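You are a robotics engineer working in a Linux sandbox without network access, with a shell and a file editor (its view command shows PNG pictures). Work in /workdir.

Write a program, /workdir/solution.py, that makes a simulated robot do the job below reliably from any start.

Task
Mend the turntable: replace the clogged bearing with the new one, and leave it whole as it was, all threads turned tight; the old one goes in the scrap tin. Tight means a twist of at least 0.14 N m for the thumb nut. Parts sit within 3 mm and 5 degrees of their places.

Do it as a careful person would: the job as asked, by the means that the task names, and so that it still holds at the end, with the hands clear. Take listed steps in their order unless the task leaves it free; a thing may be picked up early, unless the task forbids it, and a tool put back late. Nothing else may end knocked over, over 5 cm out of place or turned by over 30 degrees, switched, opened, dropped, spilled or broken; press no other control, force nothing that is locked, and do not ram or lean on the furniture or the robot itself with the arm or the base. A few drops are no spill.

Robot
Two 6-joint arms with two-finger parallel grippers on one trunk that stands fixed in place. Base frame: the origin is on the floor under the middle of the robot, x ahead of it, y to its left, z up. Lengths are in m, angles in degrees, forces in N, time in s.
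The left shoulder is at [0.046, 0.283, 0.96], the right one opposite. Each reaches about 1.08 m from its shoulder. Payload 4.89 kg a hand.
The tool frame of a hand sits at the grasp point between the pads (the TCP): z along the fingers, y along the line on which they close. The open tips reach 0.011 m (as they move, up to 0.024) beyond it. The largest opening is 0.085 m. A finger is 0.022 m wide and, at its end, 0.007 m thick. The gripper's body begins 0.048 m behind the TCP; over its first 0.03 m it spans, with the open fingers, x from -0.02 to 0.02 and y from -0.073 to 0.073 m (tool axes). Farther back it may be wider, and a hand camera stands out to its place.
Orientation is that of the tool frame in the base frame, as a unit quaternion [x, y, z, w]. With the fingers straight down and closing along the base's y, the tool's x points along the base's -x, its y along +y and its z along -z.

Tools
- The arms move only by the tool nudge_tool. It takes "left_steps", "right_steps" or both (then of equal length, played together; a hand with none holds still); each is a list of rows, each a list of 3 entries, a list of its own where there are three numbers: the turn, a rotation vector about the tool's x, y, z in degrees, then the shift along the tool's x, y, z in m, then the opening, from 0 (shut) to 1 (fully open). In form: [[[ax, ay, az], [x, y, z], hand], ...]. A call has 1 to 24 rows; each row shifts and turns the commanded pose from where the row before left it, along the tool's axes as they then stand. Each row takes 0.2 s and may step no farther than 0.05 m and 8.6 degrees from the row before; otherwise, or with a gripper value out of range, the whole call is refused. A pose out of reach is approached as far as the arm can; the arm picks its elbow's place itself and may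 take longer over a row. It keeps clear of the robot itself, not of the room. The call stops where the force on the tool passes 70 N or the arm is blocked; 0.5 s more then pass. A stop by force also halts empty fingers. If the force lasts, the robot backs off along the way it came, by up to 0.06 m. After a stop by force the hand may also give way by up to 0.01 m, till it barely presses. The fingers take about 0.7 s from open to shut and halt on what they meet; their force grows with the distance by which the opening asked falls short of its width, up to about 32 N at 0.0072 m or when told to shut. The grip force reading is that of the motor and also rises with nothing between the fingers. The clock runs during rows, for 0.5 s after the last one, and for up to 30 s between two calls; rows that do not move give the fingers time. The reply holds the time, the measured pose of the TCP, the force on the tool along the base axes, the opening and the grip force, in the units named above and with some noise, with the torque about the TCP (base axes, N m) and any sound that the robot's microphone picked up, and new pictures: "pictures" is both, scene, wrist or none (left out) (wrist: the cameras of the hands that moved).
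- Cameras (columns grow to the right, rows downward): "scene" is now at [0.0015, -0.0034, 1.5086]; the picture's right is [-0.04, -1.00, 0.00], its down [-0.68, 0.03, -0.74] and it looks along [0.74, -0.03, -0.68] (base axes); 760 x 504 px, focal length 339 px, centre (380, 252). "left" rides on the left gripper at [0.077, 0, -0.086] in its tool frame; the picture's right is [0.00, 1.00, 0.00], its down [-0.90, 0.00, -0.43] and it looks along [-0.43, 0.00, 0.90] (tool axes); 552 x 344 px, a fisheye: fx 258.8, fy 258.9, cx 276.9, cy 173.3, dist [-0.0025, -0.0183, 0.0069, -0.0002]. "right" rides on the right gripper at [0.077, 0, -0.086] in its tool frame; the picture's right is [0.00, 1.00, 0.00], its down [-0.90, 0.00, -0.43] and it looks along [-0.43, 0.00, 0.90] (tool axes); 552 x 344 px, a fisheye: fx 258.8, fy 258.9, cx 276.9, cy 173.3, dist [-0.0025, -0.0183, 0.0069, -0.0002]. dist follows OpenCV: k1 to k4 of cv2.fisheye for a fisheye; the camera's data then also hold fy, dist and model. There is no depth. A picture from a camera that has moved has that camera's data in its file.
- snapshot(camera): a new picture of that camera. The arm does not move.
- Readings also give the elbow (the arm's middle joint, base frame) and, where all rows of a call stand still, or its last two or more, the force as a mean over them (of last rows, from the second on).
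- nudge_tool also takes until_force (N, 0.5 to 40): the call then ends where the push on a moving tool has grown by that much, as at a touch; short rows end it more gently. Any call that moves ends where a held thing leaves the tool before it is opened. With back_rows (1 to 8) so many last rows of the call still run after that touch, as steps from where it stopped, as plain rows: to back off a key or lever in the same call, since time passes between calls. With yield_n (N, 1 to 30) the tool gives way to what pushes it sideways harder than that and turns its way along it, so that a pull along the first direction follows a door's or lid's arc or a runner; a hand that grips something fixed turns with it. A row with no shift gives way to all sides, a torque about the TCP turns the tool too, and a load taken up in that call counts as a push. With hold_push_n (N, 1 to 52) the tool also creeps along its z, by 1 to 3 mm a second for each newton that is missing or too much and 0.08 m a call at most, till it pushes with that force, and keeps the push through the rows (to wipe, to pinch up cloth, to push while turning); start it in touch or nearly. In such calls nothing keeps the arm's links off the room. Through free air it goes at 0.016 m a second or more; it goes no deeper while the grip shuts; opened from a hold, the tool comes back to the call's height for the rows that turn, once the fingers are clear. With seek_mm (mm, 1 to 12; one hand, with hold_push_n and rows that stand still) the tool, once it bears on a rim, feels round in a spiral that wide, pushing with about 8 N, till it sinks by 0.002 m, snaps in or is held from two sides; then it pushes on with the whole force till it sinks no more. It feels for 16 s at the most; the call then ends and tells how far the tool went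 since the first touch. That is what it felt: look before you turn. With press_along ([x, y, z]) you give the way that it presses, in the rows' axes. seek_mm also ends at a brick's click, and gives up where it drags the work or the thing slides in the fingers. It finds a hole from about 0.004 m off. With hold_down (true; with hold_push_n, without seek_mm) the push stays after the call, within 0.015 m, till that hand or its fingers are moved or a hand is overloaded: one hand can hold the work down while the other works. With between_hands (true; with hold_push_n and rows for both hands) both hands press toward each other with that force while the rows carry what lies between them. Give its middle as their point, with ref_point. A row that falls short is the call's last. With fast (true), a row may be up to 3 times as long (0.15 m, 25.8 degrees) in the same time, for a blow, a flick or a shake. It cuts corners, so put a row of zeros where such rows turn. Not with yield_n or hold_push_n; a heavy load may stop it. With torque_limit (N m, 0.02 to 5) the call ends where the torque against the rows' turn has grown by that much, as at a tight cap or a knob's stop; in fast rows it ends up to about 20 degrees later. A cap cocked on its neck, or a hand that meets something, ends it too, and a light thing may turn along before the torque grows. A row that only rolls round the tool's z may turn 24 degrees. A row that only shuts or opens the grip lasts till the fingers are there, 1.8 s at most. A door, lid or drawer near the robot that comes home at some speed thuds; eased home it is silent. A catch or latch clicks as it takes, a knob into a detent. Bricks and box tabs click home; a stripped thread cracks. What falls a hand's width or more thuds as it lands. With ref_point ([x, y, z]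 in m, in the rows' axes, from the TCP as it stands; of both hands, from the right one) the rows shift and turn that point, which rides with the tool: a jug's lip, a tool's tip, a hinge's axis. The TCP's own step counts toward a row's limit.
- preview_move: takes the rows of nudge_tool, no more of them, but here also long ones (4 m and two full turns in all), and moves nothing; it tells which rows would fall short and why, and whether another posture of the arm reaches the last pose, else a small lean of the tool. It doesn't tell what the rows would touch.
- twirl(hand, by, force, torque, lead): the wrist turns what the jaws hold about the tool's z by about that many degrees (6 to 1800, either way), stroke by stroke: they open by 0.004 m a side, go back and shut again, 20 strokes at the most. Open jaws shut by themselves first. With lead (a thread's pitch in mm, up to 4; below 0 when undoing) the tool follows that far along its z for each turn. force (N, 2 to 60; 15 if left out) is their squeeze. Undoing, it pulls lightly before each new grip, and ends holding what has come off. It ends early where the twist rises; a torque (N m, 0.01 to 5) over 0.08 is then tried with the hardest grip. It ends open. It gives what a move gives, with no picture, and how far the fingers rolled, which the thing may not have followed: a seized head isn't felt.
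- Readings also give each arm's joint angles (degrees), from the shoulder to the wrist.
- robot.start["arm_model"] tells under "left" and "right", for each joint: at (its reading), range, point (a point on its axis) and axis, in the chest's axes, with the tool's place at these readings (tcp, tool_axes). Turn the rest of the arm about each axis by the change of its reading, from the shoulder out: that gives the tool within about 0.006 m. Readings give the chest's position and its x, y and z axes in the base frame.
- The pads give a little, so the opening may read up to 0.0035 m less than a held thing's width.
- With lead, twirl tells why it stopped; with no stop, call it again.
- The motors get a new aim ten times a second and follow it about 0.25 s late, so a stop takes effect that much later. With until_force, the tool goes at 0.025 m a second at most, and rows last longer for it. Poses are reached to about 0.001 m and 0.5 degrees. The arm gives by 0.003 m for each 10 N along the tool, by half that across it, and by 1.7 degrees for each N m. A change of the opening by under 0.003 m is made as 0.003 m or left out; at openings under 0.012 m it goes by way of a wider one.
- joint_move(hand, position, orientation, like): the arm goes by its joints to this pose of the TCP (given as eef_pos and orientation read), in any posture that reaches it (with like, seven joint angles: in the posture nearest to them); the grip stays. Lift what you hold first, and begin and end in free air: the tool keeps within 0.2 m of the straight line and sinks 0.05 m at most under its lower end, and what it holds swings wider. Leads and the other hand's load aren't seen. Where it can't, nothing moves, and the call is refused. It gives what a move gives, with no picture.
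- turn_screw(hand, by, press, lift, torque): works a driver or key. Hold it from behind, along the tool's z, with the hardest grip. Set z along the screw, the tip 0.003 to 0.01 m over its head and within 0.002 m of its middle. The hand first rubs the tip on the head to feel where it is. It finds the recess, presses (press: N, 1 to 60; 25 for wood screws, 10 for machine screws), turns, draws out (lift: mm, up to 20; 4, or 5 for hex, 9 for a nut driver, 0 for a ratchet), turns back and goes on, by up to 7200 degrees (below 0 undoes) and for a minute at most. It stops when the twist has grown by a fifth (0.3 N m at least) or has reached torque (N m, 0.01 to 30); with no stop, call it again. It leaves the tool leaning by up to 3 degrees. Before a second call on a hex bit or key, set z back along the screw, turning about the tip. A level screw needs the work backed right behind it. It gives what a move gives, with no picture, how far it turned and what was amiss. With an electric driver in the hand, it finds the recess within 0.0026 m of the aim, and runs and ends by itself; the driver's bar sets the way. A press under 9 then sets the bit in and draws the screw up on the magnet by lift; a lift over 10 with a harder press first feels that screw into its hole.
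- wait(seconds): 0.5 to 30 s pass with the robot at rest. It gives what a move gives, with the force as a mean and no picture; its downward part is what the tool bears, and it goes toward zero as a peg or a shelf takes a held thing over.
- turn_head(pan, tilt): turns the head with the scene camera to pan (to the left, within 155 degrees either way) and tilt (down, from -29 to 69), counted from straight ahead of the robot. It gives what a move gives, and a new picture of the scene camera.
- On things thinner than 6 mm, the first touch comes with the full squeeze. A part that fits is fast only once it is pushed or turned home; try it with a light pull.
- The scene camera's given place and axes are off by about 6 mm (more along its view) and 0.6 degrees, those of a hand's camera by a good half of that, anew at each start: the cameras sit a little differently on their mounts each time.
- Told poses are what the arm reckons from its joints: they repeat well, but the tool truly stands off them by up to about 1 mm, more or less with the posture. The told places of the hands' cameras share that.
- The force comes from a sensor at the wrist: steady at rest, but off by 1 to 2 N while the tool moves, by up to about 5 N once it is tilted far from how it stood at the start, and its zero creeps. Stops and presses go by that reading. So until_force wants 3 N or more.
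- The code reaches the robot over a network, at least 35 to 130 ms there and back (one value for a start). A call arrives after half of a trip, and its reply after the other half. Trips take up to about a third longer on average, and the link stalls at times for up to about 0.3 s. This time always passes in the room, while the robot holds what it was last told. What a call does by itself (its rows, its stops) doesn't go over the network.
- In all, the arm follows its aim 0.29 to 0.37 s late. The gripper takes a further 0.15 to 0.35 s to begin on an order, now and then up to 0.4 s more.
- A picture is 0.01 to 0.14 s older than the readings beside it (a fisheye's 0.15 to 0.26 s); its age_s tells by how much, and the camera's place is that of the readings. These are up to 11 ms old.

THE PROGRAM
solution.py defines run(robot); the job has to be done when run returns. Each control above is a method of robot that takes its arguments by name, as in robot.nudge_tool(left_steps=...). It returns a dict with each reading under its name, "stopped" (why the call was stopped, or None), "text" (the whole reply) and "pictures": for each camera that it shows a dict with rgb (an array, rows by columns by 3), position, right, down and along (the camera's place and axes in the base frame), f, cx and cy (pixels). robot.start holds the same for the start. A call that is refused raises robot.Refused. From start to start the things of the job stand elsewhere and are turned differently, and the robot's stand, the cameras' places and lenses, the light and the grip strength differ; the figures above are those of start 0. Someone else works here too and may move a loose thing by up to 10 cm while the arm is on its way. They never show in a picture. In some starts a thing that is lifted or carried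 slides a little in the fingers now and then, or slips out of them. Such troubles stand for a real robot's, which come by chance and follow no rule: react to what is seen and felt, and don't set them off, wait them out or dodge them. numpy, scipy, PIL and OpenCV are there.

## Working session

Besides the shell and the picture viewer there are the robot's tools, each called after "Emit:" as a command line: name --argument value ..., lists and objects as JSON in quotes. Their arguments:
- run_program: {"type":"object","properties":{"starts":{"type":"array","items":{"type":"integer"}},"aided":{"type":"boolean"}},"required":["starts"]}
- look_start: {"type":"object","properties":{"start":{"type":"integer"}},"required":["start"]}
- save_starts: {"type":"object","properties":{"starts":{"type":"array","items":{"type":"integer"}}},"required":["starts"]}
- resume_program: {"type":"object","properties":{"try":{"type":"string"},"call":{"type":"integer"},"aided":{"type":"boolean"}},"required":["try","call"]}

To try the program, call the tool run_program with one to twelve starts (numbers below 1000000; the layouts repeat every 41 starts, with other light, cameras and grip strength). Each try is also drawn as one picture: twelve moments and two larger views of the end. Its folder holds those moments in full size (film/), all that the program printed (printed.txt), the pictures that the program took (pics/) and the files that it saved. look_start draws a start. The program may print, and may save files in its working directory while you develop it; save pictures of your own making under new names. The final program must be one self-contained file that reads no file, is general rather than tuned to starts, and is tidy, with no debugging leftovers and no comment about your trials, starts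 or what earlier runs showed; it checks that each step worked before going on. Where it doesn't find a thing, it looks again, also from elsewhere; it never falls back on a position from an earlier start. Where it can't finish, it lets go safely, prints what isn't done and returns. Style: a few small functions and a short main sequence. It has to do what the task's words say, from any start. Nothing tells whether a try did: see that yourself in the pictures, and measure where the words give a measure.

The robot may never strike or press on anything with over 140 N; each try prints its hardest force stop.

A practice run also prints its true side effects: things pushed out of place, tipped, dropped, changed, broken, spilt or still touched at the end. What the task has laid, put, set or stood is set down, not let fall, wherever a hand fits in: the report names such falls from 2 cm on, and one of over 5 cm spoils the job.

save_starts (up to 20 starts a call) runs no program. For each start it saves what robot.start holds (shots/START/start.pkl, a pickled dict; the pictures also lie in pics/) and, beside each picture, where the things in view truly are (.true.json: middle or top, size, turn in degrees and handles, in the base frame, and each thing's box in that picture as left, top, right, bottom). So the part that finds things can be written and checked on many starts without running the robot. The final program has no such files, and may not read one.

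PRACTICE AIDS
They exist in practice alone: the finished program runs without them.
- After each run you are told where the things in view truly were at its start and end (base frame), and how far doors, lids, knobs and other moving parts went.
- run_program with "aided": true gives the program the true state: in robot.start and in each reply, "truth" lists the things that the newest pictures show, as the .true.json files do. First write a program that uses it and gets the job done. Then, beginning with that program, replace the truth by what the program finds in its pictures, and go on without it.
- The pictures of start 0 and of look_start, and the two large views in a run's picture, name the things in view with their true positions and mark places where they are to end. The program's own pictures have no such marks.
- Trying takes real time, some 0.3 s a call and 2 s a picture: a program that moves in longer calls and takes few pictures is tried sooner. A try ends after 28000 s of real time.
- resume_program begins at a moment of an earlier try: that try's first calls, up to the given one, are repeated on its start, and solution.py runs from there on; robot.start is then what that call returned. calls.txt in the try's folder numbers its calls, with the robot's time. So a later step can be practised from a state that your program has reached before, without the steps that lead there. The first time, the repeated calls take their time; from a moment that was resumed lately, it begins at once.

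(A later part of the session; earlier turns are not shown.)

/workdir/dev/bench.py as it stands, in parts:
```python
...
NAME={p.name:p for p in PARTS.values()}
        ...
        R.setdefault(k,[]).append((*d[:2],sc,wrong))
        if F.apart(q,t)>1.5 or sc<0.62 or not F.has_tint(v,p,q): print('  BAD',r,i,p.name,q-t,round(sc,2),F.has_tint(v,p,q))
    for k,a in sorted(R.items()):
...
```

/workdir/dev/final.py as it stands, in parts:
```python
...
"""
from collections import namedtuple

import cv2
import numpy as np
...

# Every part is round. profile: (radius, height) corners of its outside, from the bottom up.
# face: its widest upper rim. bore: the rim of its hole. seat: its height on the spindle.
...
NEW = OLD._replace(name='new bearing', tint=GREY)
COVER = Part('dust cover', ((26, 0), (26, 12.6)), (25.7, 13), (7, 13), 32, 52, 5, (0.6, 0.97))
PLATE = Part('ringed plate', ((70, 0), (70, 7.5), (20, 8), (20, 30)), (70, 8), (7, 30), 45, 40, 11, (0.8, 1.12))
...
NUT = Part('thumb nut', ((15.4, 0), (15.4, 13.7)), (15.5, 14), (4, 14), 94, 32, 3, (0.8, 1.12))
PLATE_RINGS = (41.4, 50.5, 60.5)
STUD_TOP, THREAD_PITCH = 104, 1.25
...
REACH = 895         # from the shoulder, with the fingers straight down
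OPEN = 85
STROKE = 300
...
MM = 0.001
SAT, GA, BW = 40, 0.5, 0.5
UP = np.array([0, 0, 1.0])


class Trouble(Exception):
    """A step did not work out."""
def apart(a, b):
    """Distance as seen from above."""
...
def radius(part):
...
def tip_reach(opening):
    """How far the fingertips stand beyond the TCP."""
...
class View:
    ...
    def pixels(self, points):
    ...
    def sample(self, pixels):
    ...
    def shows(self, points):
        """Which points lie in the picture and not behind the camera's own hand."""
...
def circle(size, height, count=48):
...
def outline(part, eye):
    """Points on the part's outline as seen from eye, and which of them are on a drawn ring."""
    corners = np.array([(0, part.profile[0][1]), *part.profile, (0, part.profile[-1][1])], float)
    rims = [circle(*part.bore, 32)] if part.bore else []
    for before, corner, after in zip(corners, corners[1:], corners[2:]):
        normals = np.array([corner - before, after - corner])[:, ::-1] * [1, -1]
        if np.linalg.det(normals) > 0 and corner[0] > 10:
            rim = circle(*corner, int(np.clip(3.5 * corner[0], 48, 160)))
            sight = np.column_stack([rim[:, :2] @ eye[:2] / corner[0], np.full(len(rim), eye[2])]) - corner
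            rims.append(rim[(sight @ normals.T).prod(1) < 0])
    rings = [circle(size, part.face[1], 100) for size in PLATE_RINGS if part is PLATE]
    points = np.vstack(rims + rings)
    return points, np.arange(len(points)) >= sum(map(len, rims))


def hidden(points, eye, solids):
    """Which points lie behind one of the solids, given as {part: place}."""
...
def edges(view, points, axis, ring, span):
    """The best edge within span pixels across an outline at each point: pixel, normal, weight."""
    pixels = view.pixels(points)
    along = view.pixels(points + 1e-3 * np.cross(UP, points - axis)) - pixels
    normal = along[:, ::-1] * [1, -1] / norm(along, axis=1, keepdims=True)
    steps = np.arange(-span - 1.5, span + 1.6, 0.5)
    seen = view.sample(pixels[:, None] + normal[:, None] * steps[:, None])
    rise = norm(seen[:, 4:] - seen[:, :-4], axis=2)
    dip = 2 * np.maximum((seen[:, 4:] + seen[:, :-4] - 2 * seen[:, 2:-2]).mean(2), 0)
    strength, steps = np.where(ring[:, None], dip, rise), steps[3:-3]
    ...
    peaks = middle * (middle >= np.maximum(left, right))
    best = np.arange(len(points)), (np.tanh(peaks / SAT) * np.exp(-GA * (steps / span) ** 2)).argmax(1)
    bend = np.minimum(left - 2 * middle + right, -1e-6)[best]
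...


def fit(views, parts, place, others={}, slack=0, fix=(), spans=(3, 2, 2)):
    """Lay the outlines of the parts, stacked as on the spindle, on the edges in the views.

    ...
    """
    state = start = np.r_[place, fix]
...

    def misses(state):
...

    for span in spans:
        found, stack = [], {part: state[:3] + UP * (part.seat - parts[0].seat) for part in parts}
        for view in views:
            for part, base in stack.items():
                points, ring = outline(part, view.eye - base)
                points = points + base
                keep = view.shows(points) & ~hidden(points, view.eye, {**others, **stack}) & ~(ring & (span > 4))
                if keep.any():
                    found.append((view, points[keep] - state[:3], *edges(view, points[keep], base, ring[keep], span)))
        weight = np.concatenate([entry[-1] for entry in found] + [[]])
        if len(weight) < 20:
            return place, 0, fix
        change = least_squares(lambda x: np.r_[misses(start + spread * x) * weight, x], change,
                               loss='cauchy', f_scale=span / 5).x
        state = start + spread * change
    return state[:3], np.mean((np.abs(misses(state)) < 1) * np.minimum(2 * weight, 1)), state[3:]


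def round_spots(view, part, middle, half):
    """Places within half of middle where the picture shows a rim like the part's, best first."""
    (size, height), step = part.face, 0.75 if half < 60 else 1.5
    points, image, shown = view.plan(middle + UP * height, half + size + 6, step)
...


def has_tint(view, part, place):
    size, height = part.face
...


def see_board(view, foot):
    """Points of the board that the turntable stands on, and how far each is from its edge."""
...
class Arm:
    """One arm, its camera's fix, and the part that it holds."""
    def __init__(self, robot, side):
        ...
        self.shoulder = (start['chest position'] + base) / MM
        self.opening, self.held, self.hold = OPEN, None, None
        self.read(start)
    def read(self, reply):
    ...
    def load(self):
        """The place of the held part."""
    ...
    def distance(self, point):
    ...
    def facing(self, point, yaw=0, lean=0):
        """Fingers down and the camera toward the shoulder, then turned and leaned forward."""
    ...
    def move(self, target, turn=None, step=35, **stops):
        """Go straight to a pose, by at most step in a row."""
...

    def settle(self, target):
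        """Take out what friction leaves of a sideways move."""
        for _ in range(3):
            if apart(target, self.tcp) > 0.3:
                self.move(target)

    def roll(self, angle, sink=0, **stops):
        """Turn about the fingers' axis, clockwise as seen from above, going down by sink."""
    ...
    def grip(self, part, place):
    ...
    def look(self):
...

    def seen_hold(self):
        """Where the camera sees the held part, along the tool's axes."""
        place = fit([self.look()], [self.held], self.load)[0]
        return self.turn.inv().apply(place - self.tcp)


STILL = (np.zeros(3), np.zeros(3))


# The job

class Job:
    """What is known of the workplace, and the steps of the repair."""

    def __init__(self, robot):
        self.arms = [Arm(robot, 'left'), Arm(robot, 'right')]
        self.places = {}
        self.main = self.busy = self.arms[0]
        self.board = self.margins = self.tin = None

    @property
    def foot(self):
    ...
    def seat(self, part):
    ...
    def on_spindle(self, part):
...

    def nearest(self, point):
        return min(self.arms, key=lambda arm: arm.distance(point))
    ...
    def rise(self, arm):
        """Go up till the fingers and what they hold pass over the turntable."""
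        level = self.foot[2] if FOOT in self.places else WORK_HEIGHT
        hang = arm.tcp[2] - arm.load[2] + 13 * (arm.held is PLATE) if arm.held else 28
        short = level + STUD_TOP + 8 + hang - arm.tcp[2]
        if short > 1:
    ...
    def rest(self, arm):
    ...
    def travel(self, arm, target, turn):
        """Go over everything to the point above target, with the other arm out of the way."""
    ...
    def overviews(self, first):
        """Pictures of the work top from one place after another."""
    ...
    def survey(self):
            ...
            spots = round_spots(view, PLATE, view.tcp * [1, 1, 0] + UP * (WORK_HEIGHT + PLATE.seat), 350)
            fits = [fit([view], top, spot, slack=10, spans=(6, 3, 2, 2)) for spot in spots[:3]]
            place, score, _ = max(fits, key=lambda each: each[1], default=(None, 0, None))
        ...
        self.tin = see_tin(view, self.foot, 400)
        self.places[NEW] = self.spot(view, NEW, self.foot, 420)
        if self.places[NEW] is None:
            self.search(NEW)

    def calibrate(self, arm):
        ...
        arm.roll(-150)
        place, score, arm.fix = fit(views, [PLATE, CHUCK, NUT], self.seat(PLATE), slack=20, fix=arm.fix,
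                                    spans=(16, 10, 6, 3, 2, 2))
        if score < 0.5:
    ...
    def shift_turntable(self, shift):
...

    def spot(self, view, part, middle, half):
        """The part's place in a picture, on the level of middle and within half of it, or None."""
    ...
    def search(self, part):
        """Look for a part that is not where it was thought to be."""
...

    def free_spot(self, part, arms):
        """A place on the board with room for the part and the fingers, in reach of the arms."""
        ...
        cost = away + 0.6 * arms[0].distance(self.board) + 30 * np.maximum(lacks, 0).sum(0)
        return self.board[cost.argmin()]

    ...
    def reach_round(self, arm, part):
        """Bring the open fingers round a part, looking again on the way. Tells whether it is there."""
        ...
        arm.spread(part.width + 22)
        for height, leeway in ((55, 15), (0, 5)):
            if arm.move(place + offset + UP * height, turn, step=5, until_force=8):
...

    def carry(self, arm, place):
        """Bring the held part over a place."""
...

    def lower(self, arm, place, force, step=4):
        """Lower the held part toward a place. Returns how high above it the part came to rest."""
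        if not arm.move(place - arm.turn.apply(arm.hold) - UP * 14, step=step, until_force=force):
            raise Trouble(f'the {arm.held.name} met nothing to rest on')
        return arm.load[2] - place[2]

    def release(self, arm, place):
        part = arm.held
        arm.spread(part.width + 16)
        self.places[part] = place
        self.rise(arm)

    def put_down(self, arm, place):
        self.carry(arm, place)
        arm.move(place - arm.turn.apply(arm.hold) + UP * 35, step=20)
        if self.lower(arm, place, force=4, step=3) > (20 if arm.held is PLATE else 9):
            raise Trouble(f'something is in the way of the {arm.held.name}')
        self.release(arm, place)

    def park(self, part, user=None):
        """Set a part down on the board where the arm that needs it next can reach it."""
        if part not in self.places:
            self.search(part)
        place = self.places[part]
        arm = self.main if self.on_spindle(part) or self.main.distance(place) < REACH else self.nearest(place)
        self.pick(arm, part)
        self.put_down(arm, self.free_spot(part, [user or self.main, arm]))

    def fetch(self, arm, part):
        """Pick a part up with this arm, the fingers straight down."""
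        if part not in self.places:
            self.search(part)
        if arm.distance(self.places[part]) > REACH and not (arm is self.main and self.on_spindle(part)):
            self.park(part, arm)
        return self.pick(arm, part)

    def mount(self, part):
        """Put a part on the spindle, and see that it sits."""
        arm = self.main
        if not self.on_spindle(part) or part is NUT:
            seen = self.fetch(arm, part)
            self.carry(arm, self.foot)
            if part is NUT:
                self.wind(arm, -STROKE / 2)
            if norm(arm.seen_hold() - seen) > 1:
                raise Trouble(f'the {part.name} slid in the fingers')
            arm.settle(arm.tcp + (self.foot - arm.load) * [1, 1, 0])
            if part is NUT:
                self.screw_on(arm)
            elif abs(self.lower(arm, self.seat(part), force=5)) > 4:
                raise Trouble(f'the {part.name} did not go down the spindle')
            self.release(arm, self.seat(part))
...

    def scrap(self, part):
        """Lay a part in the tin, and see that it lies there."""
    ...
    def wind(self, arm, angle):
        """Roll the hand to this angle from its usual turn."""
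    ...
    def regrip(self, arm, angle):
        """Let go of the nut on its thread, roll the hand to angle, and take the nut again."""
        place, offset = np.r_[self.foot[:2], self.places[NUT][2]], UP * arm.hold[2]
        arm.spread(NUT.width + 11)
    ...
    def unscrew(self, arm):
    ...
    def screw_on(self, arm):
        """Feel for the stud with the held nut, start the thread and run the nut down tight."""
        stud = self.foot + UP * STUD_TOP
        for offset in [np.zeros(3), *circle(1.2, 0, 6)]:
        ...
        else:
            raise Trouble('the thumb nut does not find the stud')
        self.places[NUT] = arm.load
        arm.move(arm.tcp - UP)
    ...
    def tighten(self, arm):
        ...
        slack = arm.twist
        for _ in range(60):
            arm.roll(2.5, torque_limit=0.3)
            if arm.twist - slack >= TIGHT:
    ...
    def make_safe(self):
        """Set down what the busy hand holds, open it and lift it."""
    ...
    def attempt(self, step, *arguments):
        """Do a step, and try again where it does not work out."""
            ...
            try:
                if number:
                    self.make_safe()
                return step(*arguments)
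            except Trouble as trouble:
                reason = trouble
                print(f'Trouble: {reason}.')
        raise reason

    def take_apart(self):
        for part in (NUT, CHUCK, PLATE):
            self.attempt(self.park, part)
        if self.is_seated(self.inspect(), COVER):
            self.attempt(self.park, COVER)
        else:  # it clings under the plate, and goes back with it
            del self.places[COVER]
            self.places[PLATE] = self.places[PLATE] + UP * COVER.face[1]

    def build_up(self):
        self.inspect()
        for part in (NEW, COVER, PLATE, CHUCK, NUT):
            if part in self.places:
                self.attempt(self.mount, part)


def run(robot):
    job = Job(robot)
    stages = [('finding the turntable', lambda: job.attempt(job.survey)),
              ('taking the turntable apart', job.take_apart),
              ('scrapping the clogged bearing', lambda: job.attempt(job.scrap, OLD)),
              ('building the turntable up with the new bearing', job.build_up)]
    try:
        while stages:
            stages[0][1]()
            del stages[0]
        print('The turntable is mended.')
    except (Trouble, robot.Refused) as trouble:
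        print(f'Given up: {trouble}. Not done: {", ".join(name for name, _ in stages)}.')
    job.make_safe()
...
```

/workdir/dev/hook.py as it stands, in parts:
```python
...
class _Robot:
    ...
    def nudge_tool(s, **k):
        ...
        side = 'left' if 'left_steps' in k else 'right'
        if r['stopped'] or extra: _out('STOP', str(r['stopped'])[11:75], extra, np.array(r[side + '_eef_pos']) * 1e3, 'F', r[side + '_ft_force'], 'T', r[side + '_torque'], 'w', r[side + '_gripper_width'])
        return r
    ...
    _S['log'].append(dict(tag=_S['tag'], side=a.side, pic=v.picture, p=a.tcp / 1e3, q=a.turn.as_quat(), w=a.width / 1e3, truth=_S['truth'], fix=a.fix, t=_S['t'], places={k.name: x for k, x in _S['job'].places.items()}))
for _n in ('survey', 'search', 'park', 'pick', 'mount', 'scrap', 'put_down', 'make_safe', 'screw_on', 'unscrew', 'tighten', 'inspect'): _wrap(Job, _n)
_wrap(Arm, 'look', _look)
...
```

```bash
cd /workdir; python3 - <<'E'
s=open('dev/final.py').read()
def rep(a,b,n=1):
    global s
    assert s.count(a)>=1,a
    s=s.replace(a,b)
def between(a,b,new):
    global s
    i=s.index(a); j=s.index(b,i); s=s[:i]+new+s[j:]
between("# Every part is round.","PLATE_RINGS",'''# Every part is round. profile: the (radius, height) corners of its outside, from the bottom up.
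# face, bore: the rims of its widest upper face and of its hole. seat: its height on the spindle.
# width: what the fingers take. tips: the height of the fingertips in that grip.
Part = namedtuple('Part', 'name profile face bore seat width tips')
FOOT = Part('foot', ((66, 0), (66, 10), (30, 22), (30, 30), (6, 30), (6, 92), (4, 94), (4, 104)),
            (66, 10), (6, 30), 0, 0, 0)
OLD = Part('clogged bearing', ((21, 0), (21, 12)), (20.7, 12), (7, 12), 30, 42, 5.7)
NEW = OLD._replace(name='new bearing', profile=((20.9, 8.5), (20.9, 12)))  # mirror-like below that
COVER = Part('dust cover', ((26, 0), (26, 12.6)), (25.7, 13), (7, 13), 32, 52, 5)
PLATE = Part('ringed plate', ((70, 0), (70, 7.5), (20, 8), (20, 30)), (70, 8), (7, 30), 45, 40, 11)
CHUCK = Part('cork chuck', ((35, 0), (35, 4), (28, 16), (28, 37.5), (26.5, 39)), (28, 38), (7, 39), 53, 56, 18)
NUT = Part('thumb nut', ((15.4, 0.5), (15.4, 14.2)), (15.5, 14.4), (4, 14.4), 93.6, 32, 3)
''')
rep("SAT, GA, BW = 40, 0.5, 0.5\n","")
rep("np.tanh(peaks / SAT) * np.exp(-GA *","np.tanh(peaks / 40) * np.exp(-0.5 *")
rep("rims = [circle(*part.bore, 32)] if part.bore else []","rims = [circle(*part.bore, 32)]")
between("    for span in spans:","def round_spots",'''    for span in spans:
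        found, whole = [], 0
        stack = {part: state[:3] + UP * (part.seat - parts[0].seat) for part in parts}
        for view in views:
            for part, base in stack.items():
                points, ring = outline(part, view.eye - base)
                points, whole = points + base, whole + len(points)
                keep = view.shows(points) & ~hidden(points, view.eye, {**others, **stack}) & ~(ring & (span > 4))
                if keep.any():
                    found.append((view, points[keep] - state[:3], *edges(view, points[keep], base, ring[keep], span)))
        weight = np.concatenate([entry[-1] for entry in found] + [[]])
        if len(weight) < 20:
            return place, 0, fix
        change = least_squares(lambda x: np.r_[misses(start + spread * x) * weight, x], change,
                               loss='cauchy', f_scale=span / 5).x
        state = start + spread * change
    backed = (np.abs(misses(state)) < 1) @ np.minimum(2 * weight, 1)
    return state[:3], backed / max(len(weight), 0.45 * whole), state[3:]


''')
between("def has_tint","def see_board",'''def is_brown(view, bearing):
    """Tells the clogged bearing from the bright new one."""
    ring = bearing + circle(15, OLD.face[1])
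    red, green, blue = np.median(view.sample(view.pixels(ring)[None])[0], axis=0)
    return green + blue < 1.59 * red


''')
rep("self.opening, self.held, self.hold = OPEN, None, None","self.opening, self.held, self.hold, self.seen = OPEN, None, None, None")
between("    def settle(","    def roll(",'''    def settle(self, target):
        """Go to the point over target at this height, taking out what friction leaves."""
        for _ in range(3):
            if apart(target, self.tcp) > 0.3:
                self.move(np.r_[target[:2], self.tcp[2]])

''')
between("    def seen_hold(","STILL =",'''    def seen_hold(self):
        """Where the camera sees the held part, along the tool's axes."""
        place, score, _ = fit([self.look()], [self.held], self.load, slack=8, spans=WIDE)
        if score < 0.45:
            raise Trouble(f'the {self.held.name} sits askew in the fingers')
        return self.turn.inv().apply(place - self.tcp)

    def centre_load(self, point):
        """Bring the held part exactly over a point, allowing for a slide in the fingers."""
        slide = (self.seen_hold() - self.seen) * [1, 0, 1]
        if norm(slide) > 1.2:
            self.hold, self.seen = self.hold + slide, self.seen + slide
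        self.settle(self.tcp + point - self.load)


''')
rep("STILL = (np.zeros(3), np.zeros(3))\n\n\n","")
rep("UP = np.array([0, 0, 1.0])\n","UP = np.array([0, 0, 1.0])\nSTILL = (np.zeros(3), np.zeros(3))\nNARROW, WIDE = (3, 2, 2), (10, 6, 3, 2, 2)  # how far from an outline its edges are sought, in pixels\n")
rep("spans=(3, 2, 2)):","spans=NARROW):")
rep("slack=10, spans=(6, 3, 2, 2))","slack=10, spans=WIDE)")
rep("""fix=arm.fix,
                                    spans=(16, 10, 6, 3, 2, 2))""","fix=arm.fix, spans=(16, *WIDE))")
rep("        self.board = self.margins = self.tin = None\n","        self.board = self.margins = self.tin = None\n        self.cover_clings = False\n")
rep('''    def nearest(self''','''    def underlay(self, part):
        """The height of what clings under the part."""
        return COVER.face[1] if part is PLATE and self.cover_clings else 0

    def nearest(self''')
rep("short = level + STUD_TOP + 8 + hang","short = level + STUD_TOP + 12 + hang")
rep("arm.load[2] + 13 * (arm.held is PLATE) if arm.held else 28","arm.load[2] + COVER.face[1] * (arm.held is PLATE) if arm.held else 24")
between("    def spot(self","    def free_spot",'''    def spot(self, view, part, middle, half, slack=0):
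        """The part's place in a picture, within half of middle and about on its level, or None."""
        others = {each: place for each, place in self.places.items() if each is not part}

        def possible(place):
            if apart(place, self.foot) < 5:
                return True
            if apart(self.board, place).min() > 6 and self.nearest(place).distance(place) > REACH:
                return False
            return not hidden(place[None] + UP * part.bore[1], view.eye, others)[0]

        guesses = [middle, *islice(filter(possible, round_spots(view, part, middle, half)), 8)]
        fits = [fit([view], [part], guess, others, slack, spans=WIDE[1:] if slack else NARROW) for guess in guesses]
        for place, score, _ in sorted(fits, key=lambda each: -each[1]):
            if score > 0.55 and apart(place, middle) < half and abs(place[2] - middle[2]) <= 2 * slack and possible(place):
                if part not in (OLD, NEW) or is_brown(view, place) == (part is OLD):
                    return place
        return None

    def scan(self, view, part):
        """The part's place on the spindle, the board, the table or another part, or None."""
        base = self.foot + UP * self.underlay(part)
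        areas = [(self.seat(part), 4, 0), (base, 450, 0), (base, 450, 8)]
        areas += [(place + UP * each.face[1], radius(each), 8) for each, place in self.places.items()]
        return next((place for area in areas if (place := self.spot(view, part, *area)) is not None), None)

    def locate(self, part):
        """The part's place. If it isn't known, it is looked for from one viewpoint after another."""
        if part not in self.places:
            for view in self.overviews(self.main):
                place = self.scan(view, part)
                if place is not None:
                    self.places[part] = place
                    break
            else:
                raise Trouble(f'the {part.name} was not found')
        return self.places[part]

    def inspect(self):
        """Look at the turntable from above, and note where it stands."""
        arm = self.main
        self.travel(arm, self.foot, arm.facing(self.foot))
        view = arm.look()
        stack = [part for part in (PLATE, CHUCK) if self.on_spindle(part)] or [FOOT]
        base, expected = stack[0], self.seat(stack[0])
        fits = [fit([view], stack, guess) for guess in (expected, *round_spots(view, base, expected, 120)[:2])]
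        place, score, _ = max(fits, key=lambda each: each[1])
        if score > 0.5 and (base is FOOT or apart(place, expected) > 2.5):  # the plate has play on the spindle
            self.shift_turntable(place - expected)
        return view

    def is_seated(self, part):
        view = self.inspect()
        return self.spot(view, part, self.seat(part), 3) is not None

    def lies_about(self, part):
        """Whether the part is seen lying on the board, which is then noted."""
        place = self.spot(next(self.overviews(self.main)), part, self.foot, 450)
        if place is not None:
            self.places[part] = place
        return place is not None

''')
rep("from collections import namedtuple\n","from collections import namedtuple\nfrom itertools import islice\n")
rep("""        self.places[NEW] = self.spot(view, NEW, self.foot, 420)
        if self.places[NEW] is None:
            self.search(NEW)
""","""        self.locate(NEW)
""")
rep("return self.board[cost.argmin()]","return self.board[cost.argmin()] + UP * self.underlay(part)")
between("        for height, leeway in ((55","    def carry(",'''        for height, leeway in ((55, 25), (0, 5)):
            target = place + offset + UP * height
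            arm.move(target, turn, step=5, until_force=8)
            view = arm.look()
            seen = (self.spot(view, part, place, leeway, slack) for slack in (0, 8))
            place = next((each for each in seen if each is not None), None)
            if place is None or arm.tcp[2] > target[2] + 4:
                return False
            self.places[part] = place
        arm.settle(place + offset)
        return True

    def pick(self, arm, part):
        """Grip a part, free it, and lift it over the turntable's height."""
        if not self.reach_round(arm, part):
            del self.places[part]
            raise Trouble(f'the {part.name} is no longer in its place')
        if part is NUT and self.on_spindle(NUT):
            self.unscrew(arm)
        else:
            arm.grip(part, self.places[part])
        del self.places[part]
        arm.seen = arm.seen_hold()
        arm.move(arm.tcp + UP * 6, step=0.3)  # slowly, so that a greasy part under it stays behind
        self.rise(arm)

''')
between("    def lower(","    def release(",'''    def lower(self, arm, place, force, step=4):
        """Lower the held part toward a place. Returns how high above it the part came to rest."""
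        for _ in range(4):
            before = arm.tcp[2]
            if not arm.move(place - arm.turn.apply(arm.hold) - UP * 16, step=step, until_force=force):
                raise Trouble(f'the {arm.held.name} met nothing to rest on')
            if arm.load[2] - place[2] < 1.5 or before - arm.tcp[2] < 1:
                break
        return arm.load[2] - place[2]

''')
between("    def put_down(","    def scrap(",'''    def put_down(self, arm, place):
        self.carry(arm, place)
        arm.move(place - arm.turn.apply(arm.hold) + UP * 35, step=20)
        if self.lower(arm, place, force=4, step=3) > (24 if arm.held is PLATE else 10):
            raise Trouble(f'something is in the way of the {arm.held.name}')
        self.release(arm, place)

    def park(self, part, user=None):
        """Set a part down on the board, in reach of the arm that needs it next."""
        place = self.locate(part)
        arm = self.main if self.on_spindle(part) or self.main.distance(place) < REACH else self.nearest(place)
        self.pick(arm, part)
        self.put_down(arm, self.free_spot(part, [user or self.main, arm]))

    def fetch(self, arm, part):
        """Pick a part up with this arm's fingers straight down, by way of a better place if need be."""
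        if arm.distance(self.locate(part)) > REACH and not (arm is self.main and self.on_spindle(part)):
            self.park(part, arm)
        self.pick(arm, part)

    def mount(self, part):
        """Put a part on the spindle, and see that it sits."""
        arm = self.main
        if part is NUT or norm(self.locate(part) - self.seat(part)) > 3:
            self.fetch(arm, part)
            self.carry(arm, self.foot)
            if part is NUT:
                self.screw_on(arm)
            else:
                arm.centre_load(self.foot)
                if not -5 < self.lower(arm, self.seat(part), force=5) < 8:
                    raise Trouble(f'the {part.name} did not go down the spindle')
            self.release(arm, self.seat(part))
            self.wind(arm, 0)
        if not self.is_seated(part):
            del self.places[part]
            raise Trouble(f'the {part.name} is not on its seat')

''')
rep("place, offset = np.r_[self.foot[:2], self.places[NUT][2]], UP * arm.hold[2]","place, offset = np.r_[self.foot[:2], self.places[NUT][2]], UP * (NUT.tips + tip_reach(NUT.width))")
between("        stud = self.foot + UP * STUD_TOP","        else:\n            raise Trouble('the thumb nut does not find",'''        self.wind(arm, -STROKE / 2)
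        mouth = self.foot + UP * (STUD_TOP - 3)
        for offset in [np.zeros(3), *circle(1.1, 0, 6), *circle(2.1, 0, 10)]:
            arm.centre_load(mouth + offset)
            if self.lower(arm, mouth + offset, force=3, step=2) < 1.5:
                break
            arm.move(arm.tcp + UP * 5)
''')
rep("arm.roll(2.5, torque_limit=0.3)","arm.roll(2, torque_limit=0.3)")
rep("for _ in range(60):","for _ in range(75):")
between("                if number:\n","            except Trouble as","""                if number:
                    self.make_safe()
                    if self.board is not None:
                        self.inspect()
                return step(*arguments)
""")
between("    def take_apart(","def run(",'''    def take_apart(self):
        for part in (NUT, CHUCK, PLATE):
            self.attempt(self.park, part)
        if self.is_seated(COVER):
            self.attempt(self.park, COVER)
        else:
            del self.places[COVER]
            self.cover_clings = not self.lies_about(COVER)
            self.places[PLATE] = self.places[PLATE] + UP * self.underlay(PLATE)
        if not self.is_seated(OLD):
            del self.places[OLD]
            if not self.lies_about(OLD):  # it came off inside the cover, which is lifted off it now
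                lid = PLATE if self.cover_clings else COVER
                self.places[OLD] = np.r_[self.places[lid][:2], self.foot[2]]
                self.attempt(self.park, lid)

    def build_up(self):
        self.inspect()
        self.attempt(self.mount, NEW)
        if self.cover_clings:
            self.attempt(self.mount, PLATE)
            if self.lies_about(COVER):
                self.cover_clings = False
                self.attempt(self.park, PLATE)
        for part in (CHUCK, NUT) if self.cover_clings else (COVER, PLATE, CHUCK, NUT):
            self.attempt(self.mount, part)


''')
open('dev/final.py','w').write(s)
h=open('dev/hook.py').read()
h=h.replace("'survey', 'search',","'survey', 'lies_about',")
h=h.replace("if r['stopped'] or extra:","if (r['stopped'] and 'by as much' not in r['stopped']) or extra:")
open('dev/hook.py','w').write(h)
b=open('dev/bench.py').read()
b=b.replace(" or not F.has_tint(v,p,q)"," or (p in(F.OLD,F.NEW) and F.is_brown(v,q)!=(p is F.OLD))").replace(",F.has_tint(v,p,q))",")")
open('dev/bench.py','w').write(b)
E
cat > dev/t6.py <<'E'
# offline test of scan / seat checks / inspect on logged pictures
import sys,re,time; sys.path.insert(0,'dev'); from bench import *
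def fulljob(r,e):
    L=load(r); j=F.Job.__new__(F.Job); j.places={NAME[k]:v for k,v in e['places'].items()}; j.cover_clings=False
    j.arms=[]
    for y in (420,-420):
        a=F.Arm.__new__(F.Arm); a.shoulder=np.array([60,y,960.]); j.arms.append(a)
    j.board,j.margins=F.see_board(mk(L[0]),j.foot); return j
for r in sys.argv[1:]:
    L=load(r); out=[]
    for i,e in enumerate(L):
        if e['tag'].startswith('inspect'):
            j=fulljob(r,e); v=mk(e); res=[]
            st=[p for p in (F.PLATE,F.CHUCK) if j.on_spindle(p)] or [F.FOOT]
            res.append(round(F.fit([v],st,j.seat(st[0]))[1],2))
            on=[p for p in (F.OLD,F.NEW,F.COVER,F.PLATE,F.CHUCK,F.NUT) if tp(e,p) is not None and F.apart(tp(e,p),j.foot)<4]
            j.places={k:x for k,x in j.places.items() if not j.on_spindle(k) or k in on or k is F.FOOT}
            seen=[p for p in (F.OLD,F.NEW,F.COVER,F.PLATE,F.CHUCK,F.NUT) if j.spot(v,p,j.seat(p),3) is not None]
            out.append(f"{res[0]}{[p.name.split()[0][:3] for p in seen]}"+('' if set(seen)<=set(on) and (not on or on[-1] in seen) else 'BAD'+str([p.name for p in on])))
        elif e['p'][2]>1.0 and i>1:
            j=fulljob(r,e); v=mk(e); j.cover_clings='dust cover' not in e['places']; t0=time.time()
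            for p in (F.OLD,F.NEW,F.COVER,F.PLATE,F.CHUCK,F.NUT):
                keep=dict(j.places); j.places.pop(p,None); q=j.scan(v,p); j.places=keep; t=tp(e,p)
                if (q is None)!=(t is None) or (q is not None and np.linalg.norm(q-t)>6): out.append(f'\n   scan {i} {p.name} {q} {t}')
            if len(out)>14: break
    print(r,' '.join(out).replace("'",""))
E
python3 dev/t6.py 014_4 014_5 014_14 014_16 013_17 013_43
```

```text
014_4 0.71[dus] 0.76[] 0.69[new] 
   scan 40 dust cover [813.26   2.83 781.82] [675. 188. 750.] 0.71[dus] 0.91[rin] 0.94[rin, cor] 0.89[rin, cor, thu]
014_5 0.7[clo] 0.73[] 
   scan 33 dust cover [674.49 -26.81 777.31] None 0.73[new] 0.79[rin] 0.87[rin, cor] 0.82[rin, cor, thu]
014_14 0.75[dus] 0.74[] 0.66[new] 0.74[dus] 0.88[rin] 0.9[rin, cor] 0.86[rin, cor, thu]
014_16 0.7[clo] 
   scan 25 dust cover [806.46  87.07 785.49] None 
   scan 25 ringed plate None [751. 260. 763.] 0.76[] 0.72[new] 
   scan 45 clogged bearing [ 841.88 -146.54  749.64] [ 839. -141.  754.] 
   scan 45 dust cover [813.65  99.83 781.64] None 
   scan 45 ringed plate None [751. 259. 763.] 
   scan 46 clogged bearing [ 844.14 -147.01  749.64] [ 839. -141.  754.] 
   scan 46 dust cover [765.32 245.7  749.64] None 
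   scan 46 ringed plate None [751. 259. 763.] 
   scan 47 clogged bearing [ 841.63 -145.69  749.64] [ 839. -141.  754.] 
   scan 47 dust cover [812.55  98.89 781.64] None 
   scan 47 ringed plate None [751. 259. 763.] 
   scan 48 dust cover [757.32 291.84 749.64] None 
   scan 48 ringed plate None [751. 259. 763.]
013_17 0.7[clo] 
   scan 25 clogged bearing [777.46 204.95 788.9 ] [865. 100. 780.] 
   scan 25 new bearing [818.06 366.84 749.68] [821. 379. 750.] 
   scan 25 dust cover [775.78 198.91 788.81] None 
   scan 25 ringed plate None [760. -36. 763.] 
   scan 31 dust cover [776.97 214.81 787.34] None 
   scan 34 dust cover [776.3  214.68 789.02] None 
   scan 37 dust cover [ 867.09 -104.25  751.19] None 0.74[] 
   scan 45 clogged bearing [ 863.23 -187.42  749.68] [ 888. -138.  754.] 
   scan 45 dust cover [ 867.46 -183.24  749.68] None 0.69[new] 0.88[rin] 0.84[rin, cor] 0.79[rin, cor, thu]
013_43 0.73[dus] 
   scan 28 ringed plate None [931. 294. 750.] 0.73[] 0.65[new] 0.7[dus] 0.76[rin] 0.76[rin, cor] 0.7[rin, cor, thu]
```

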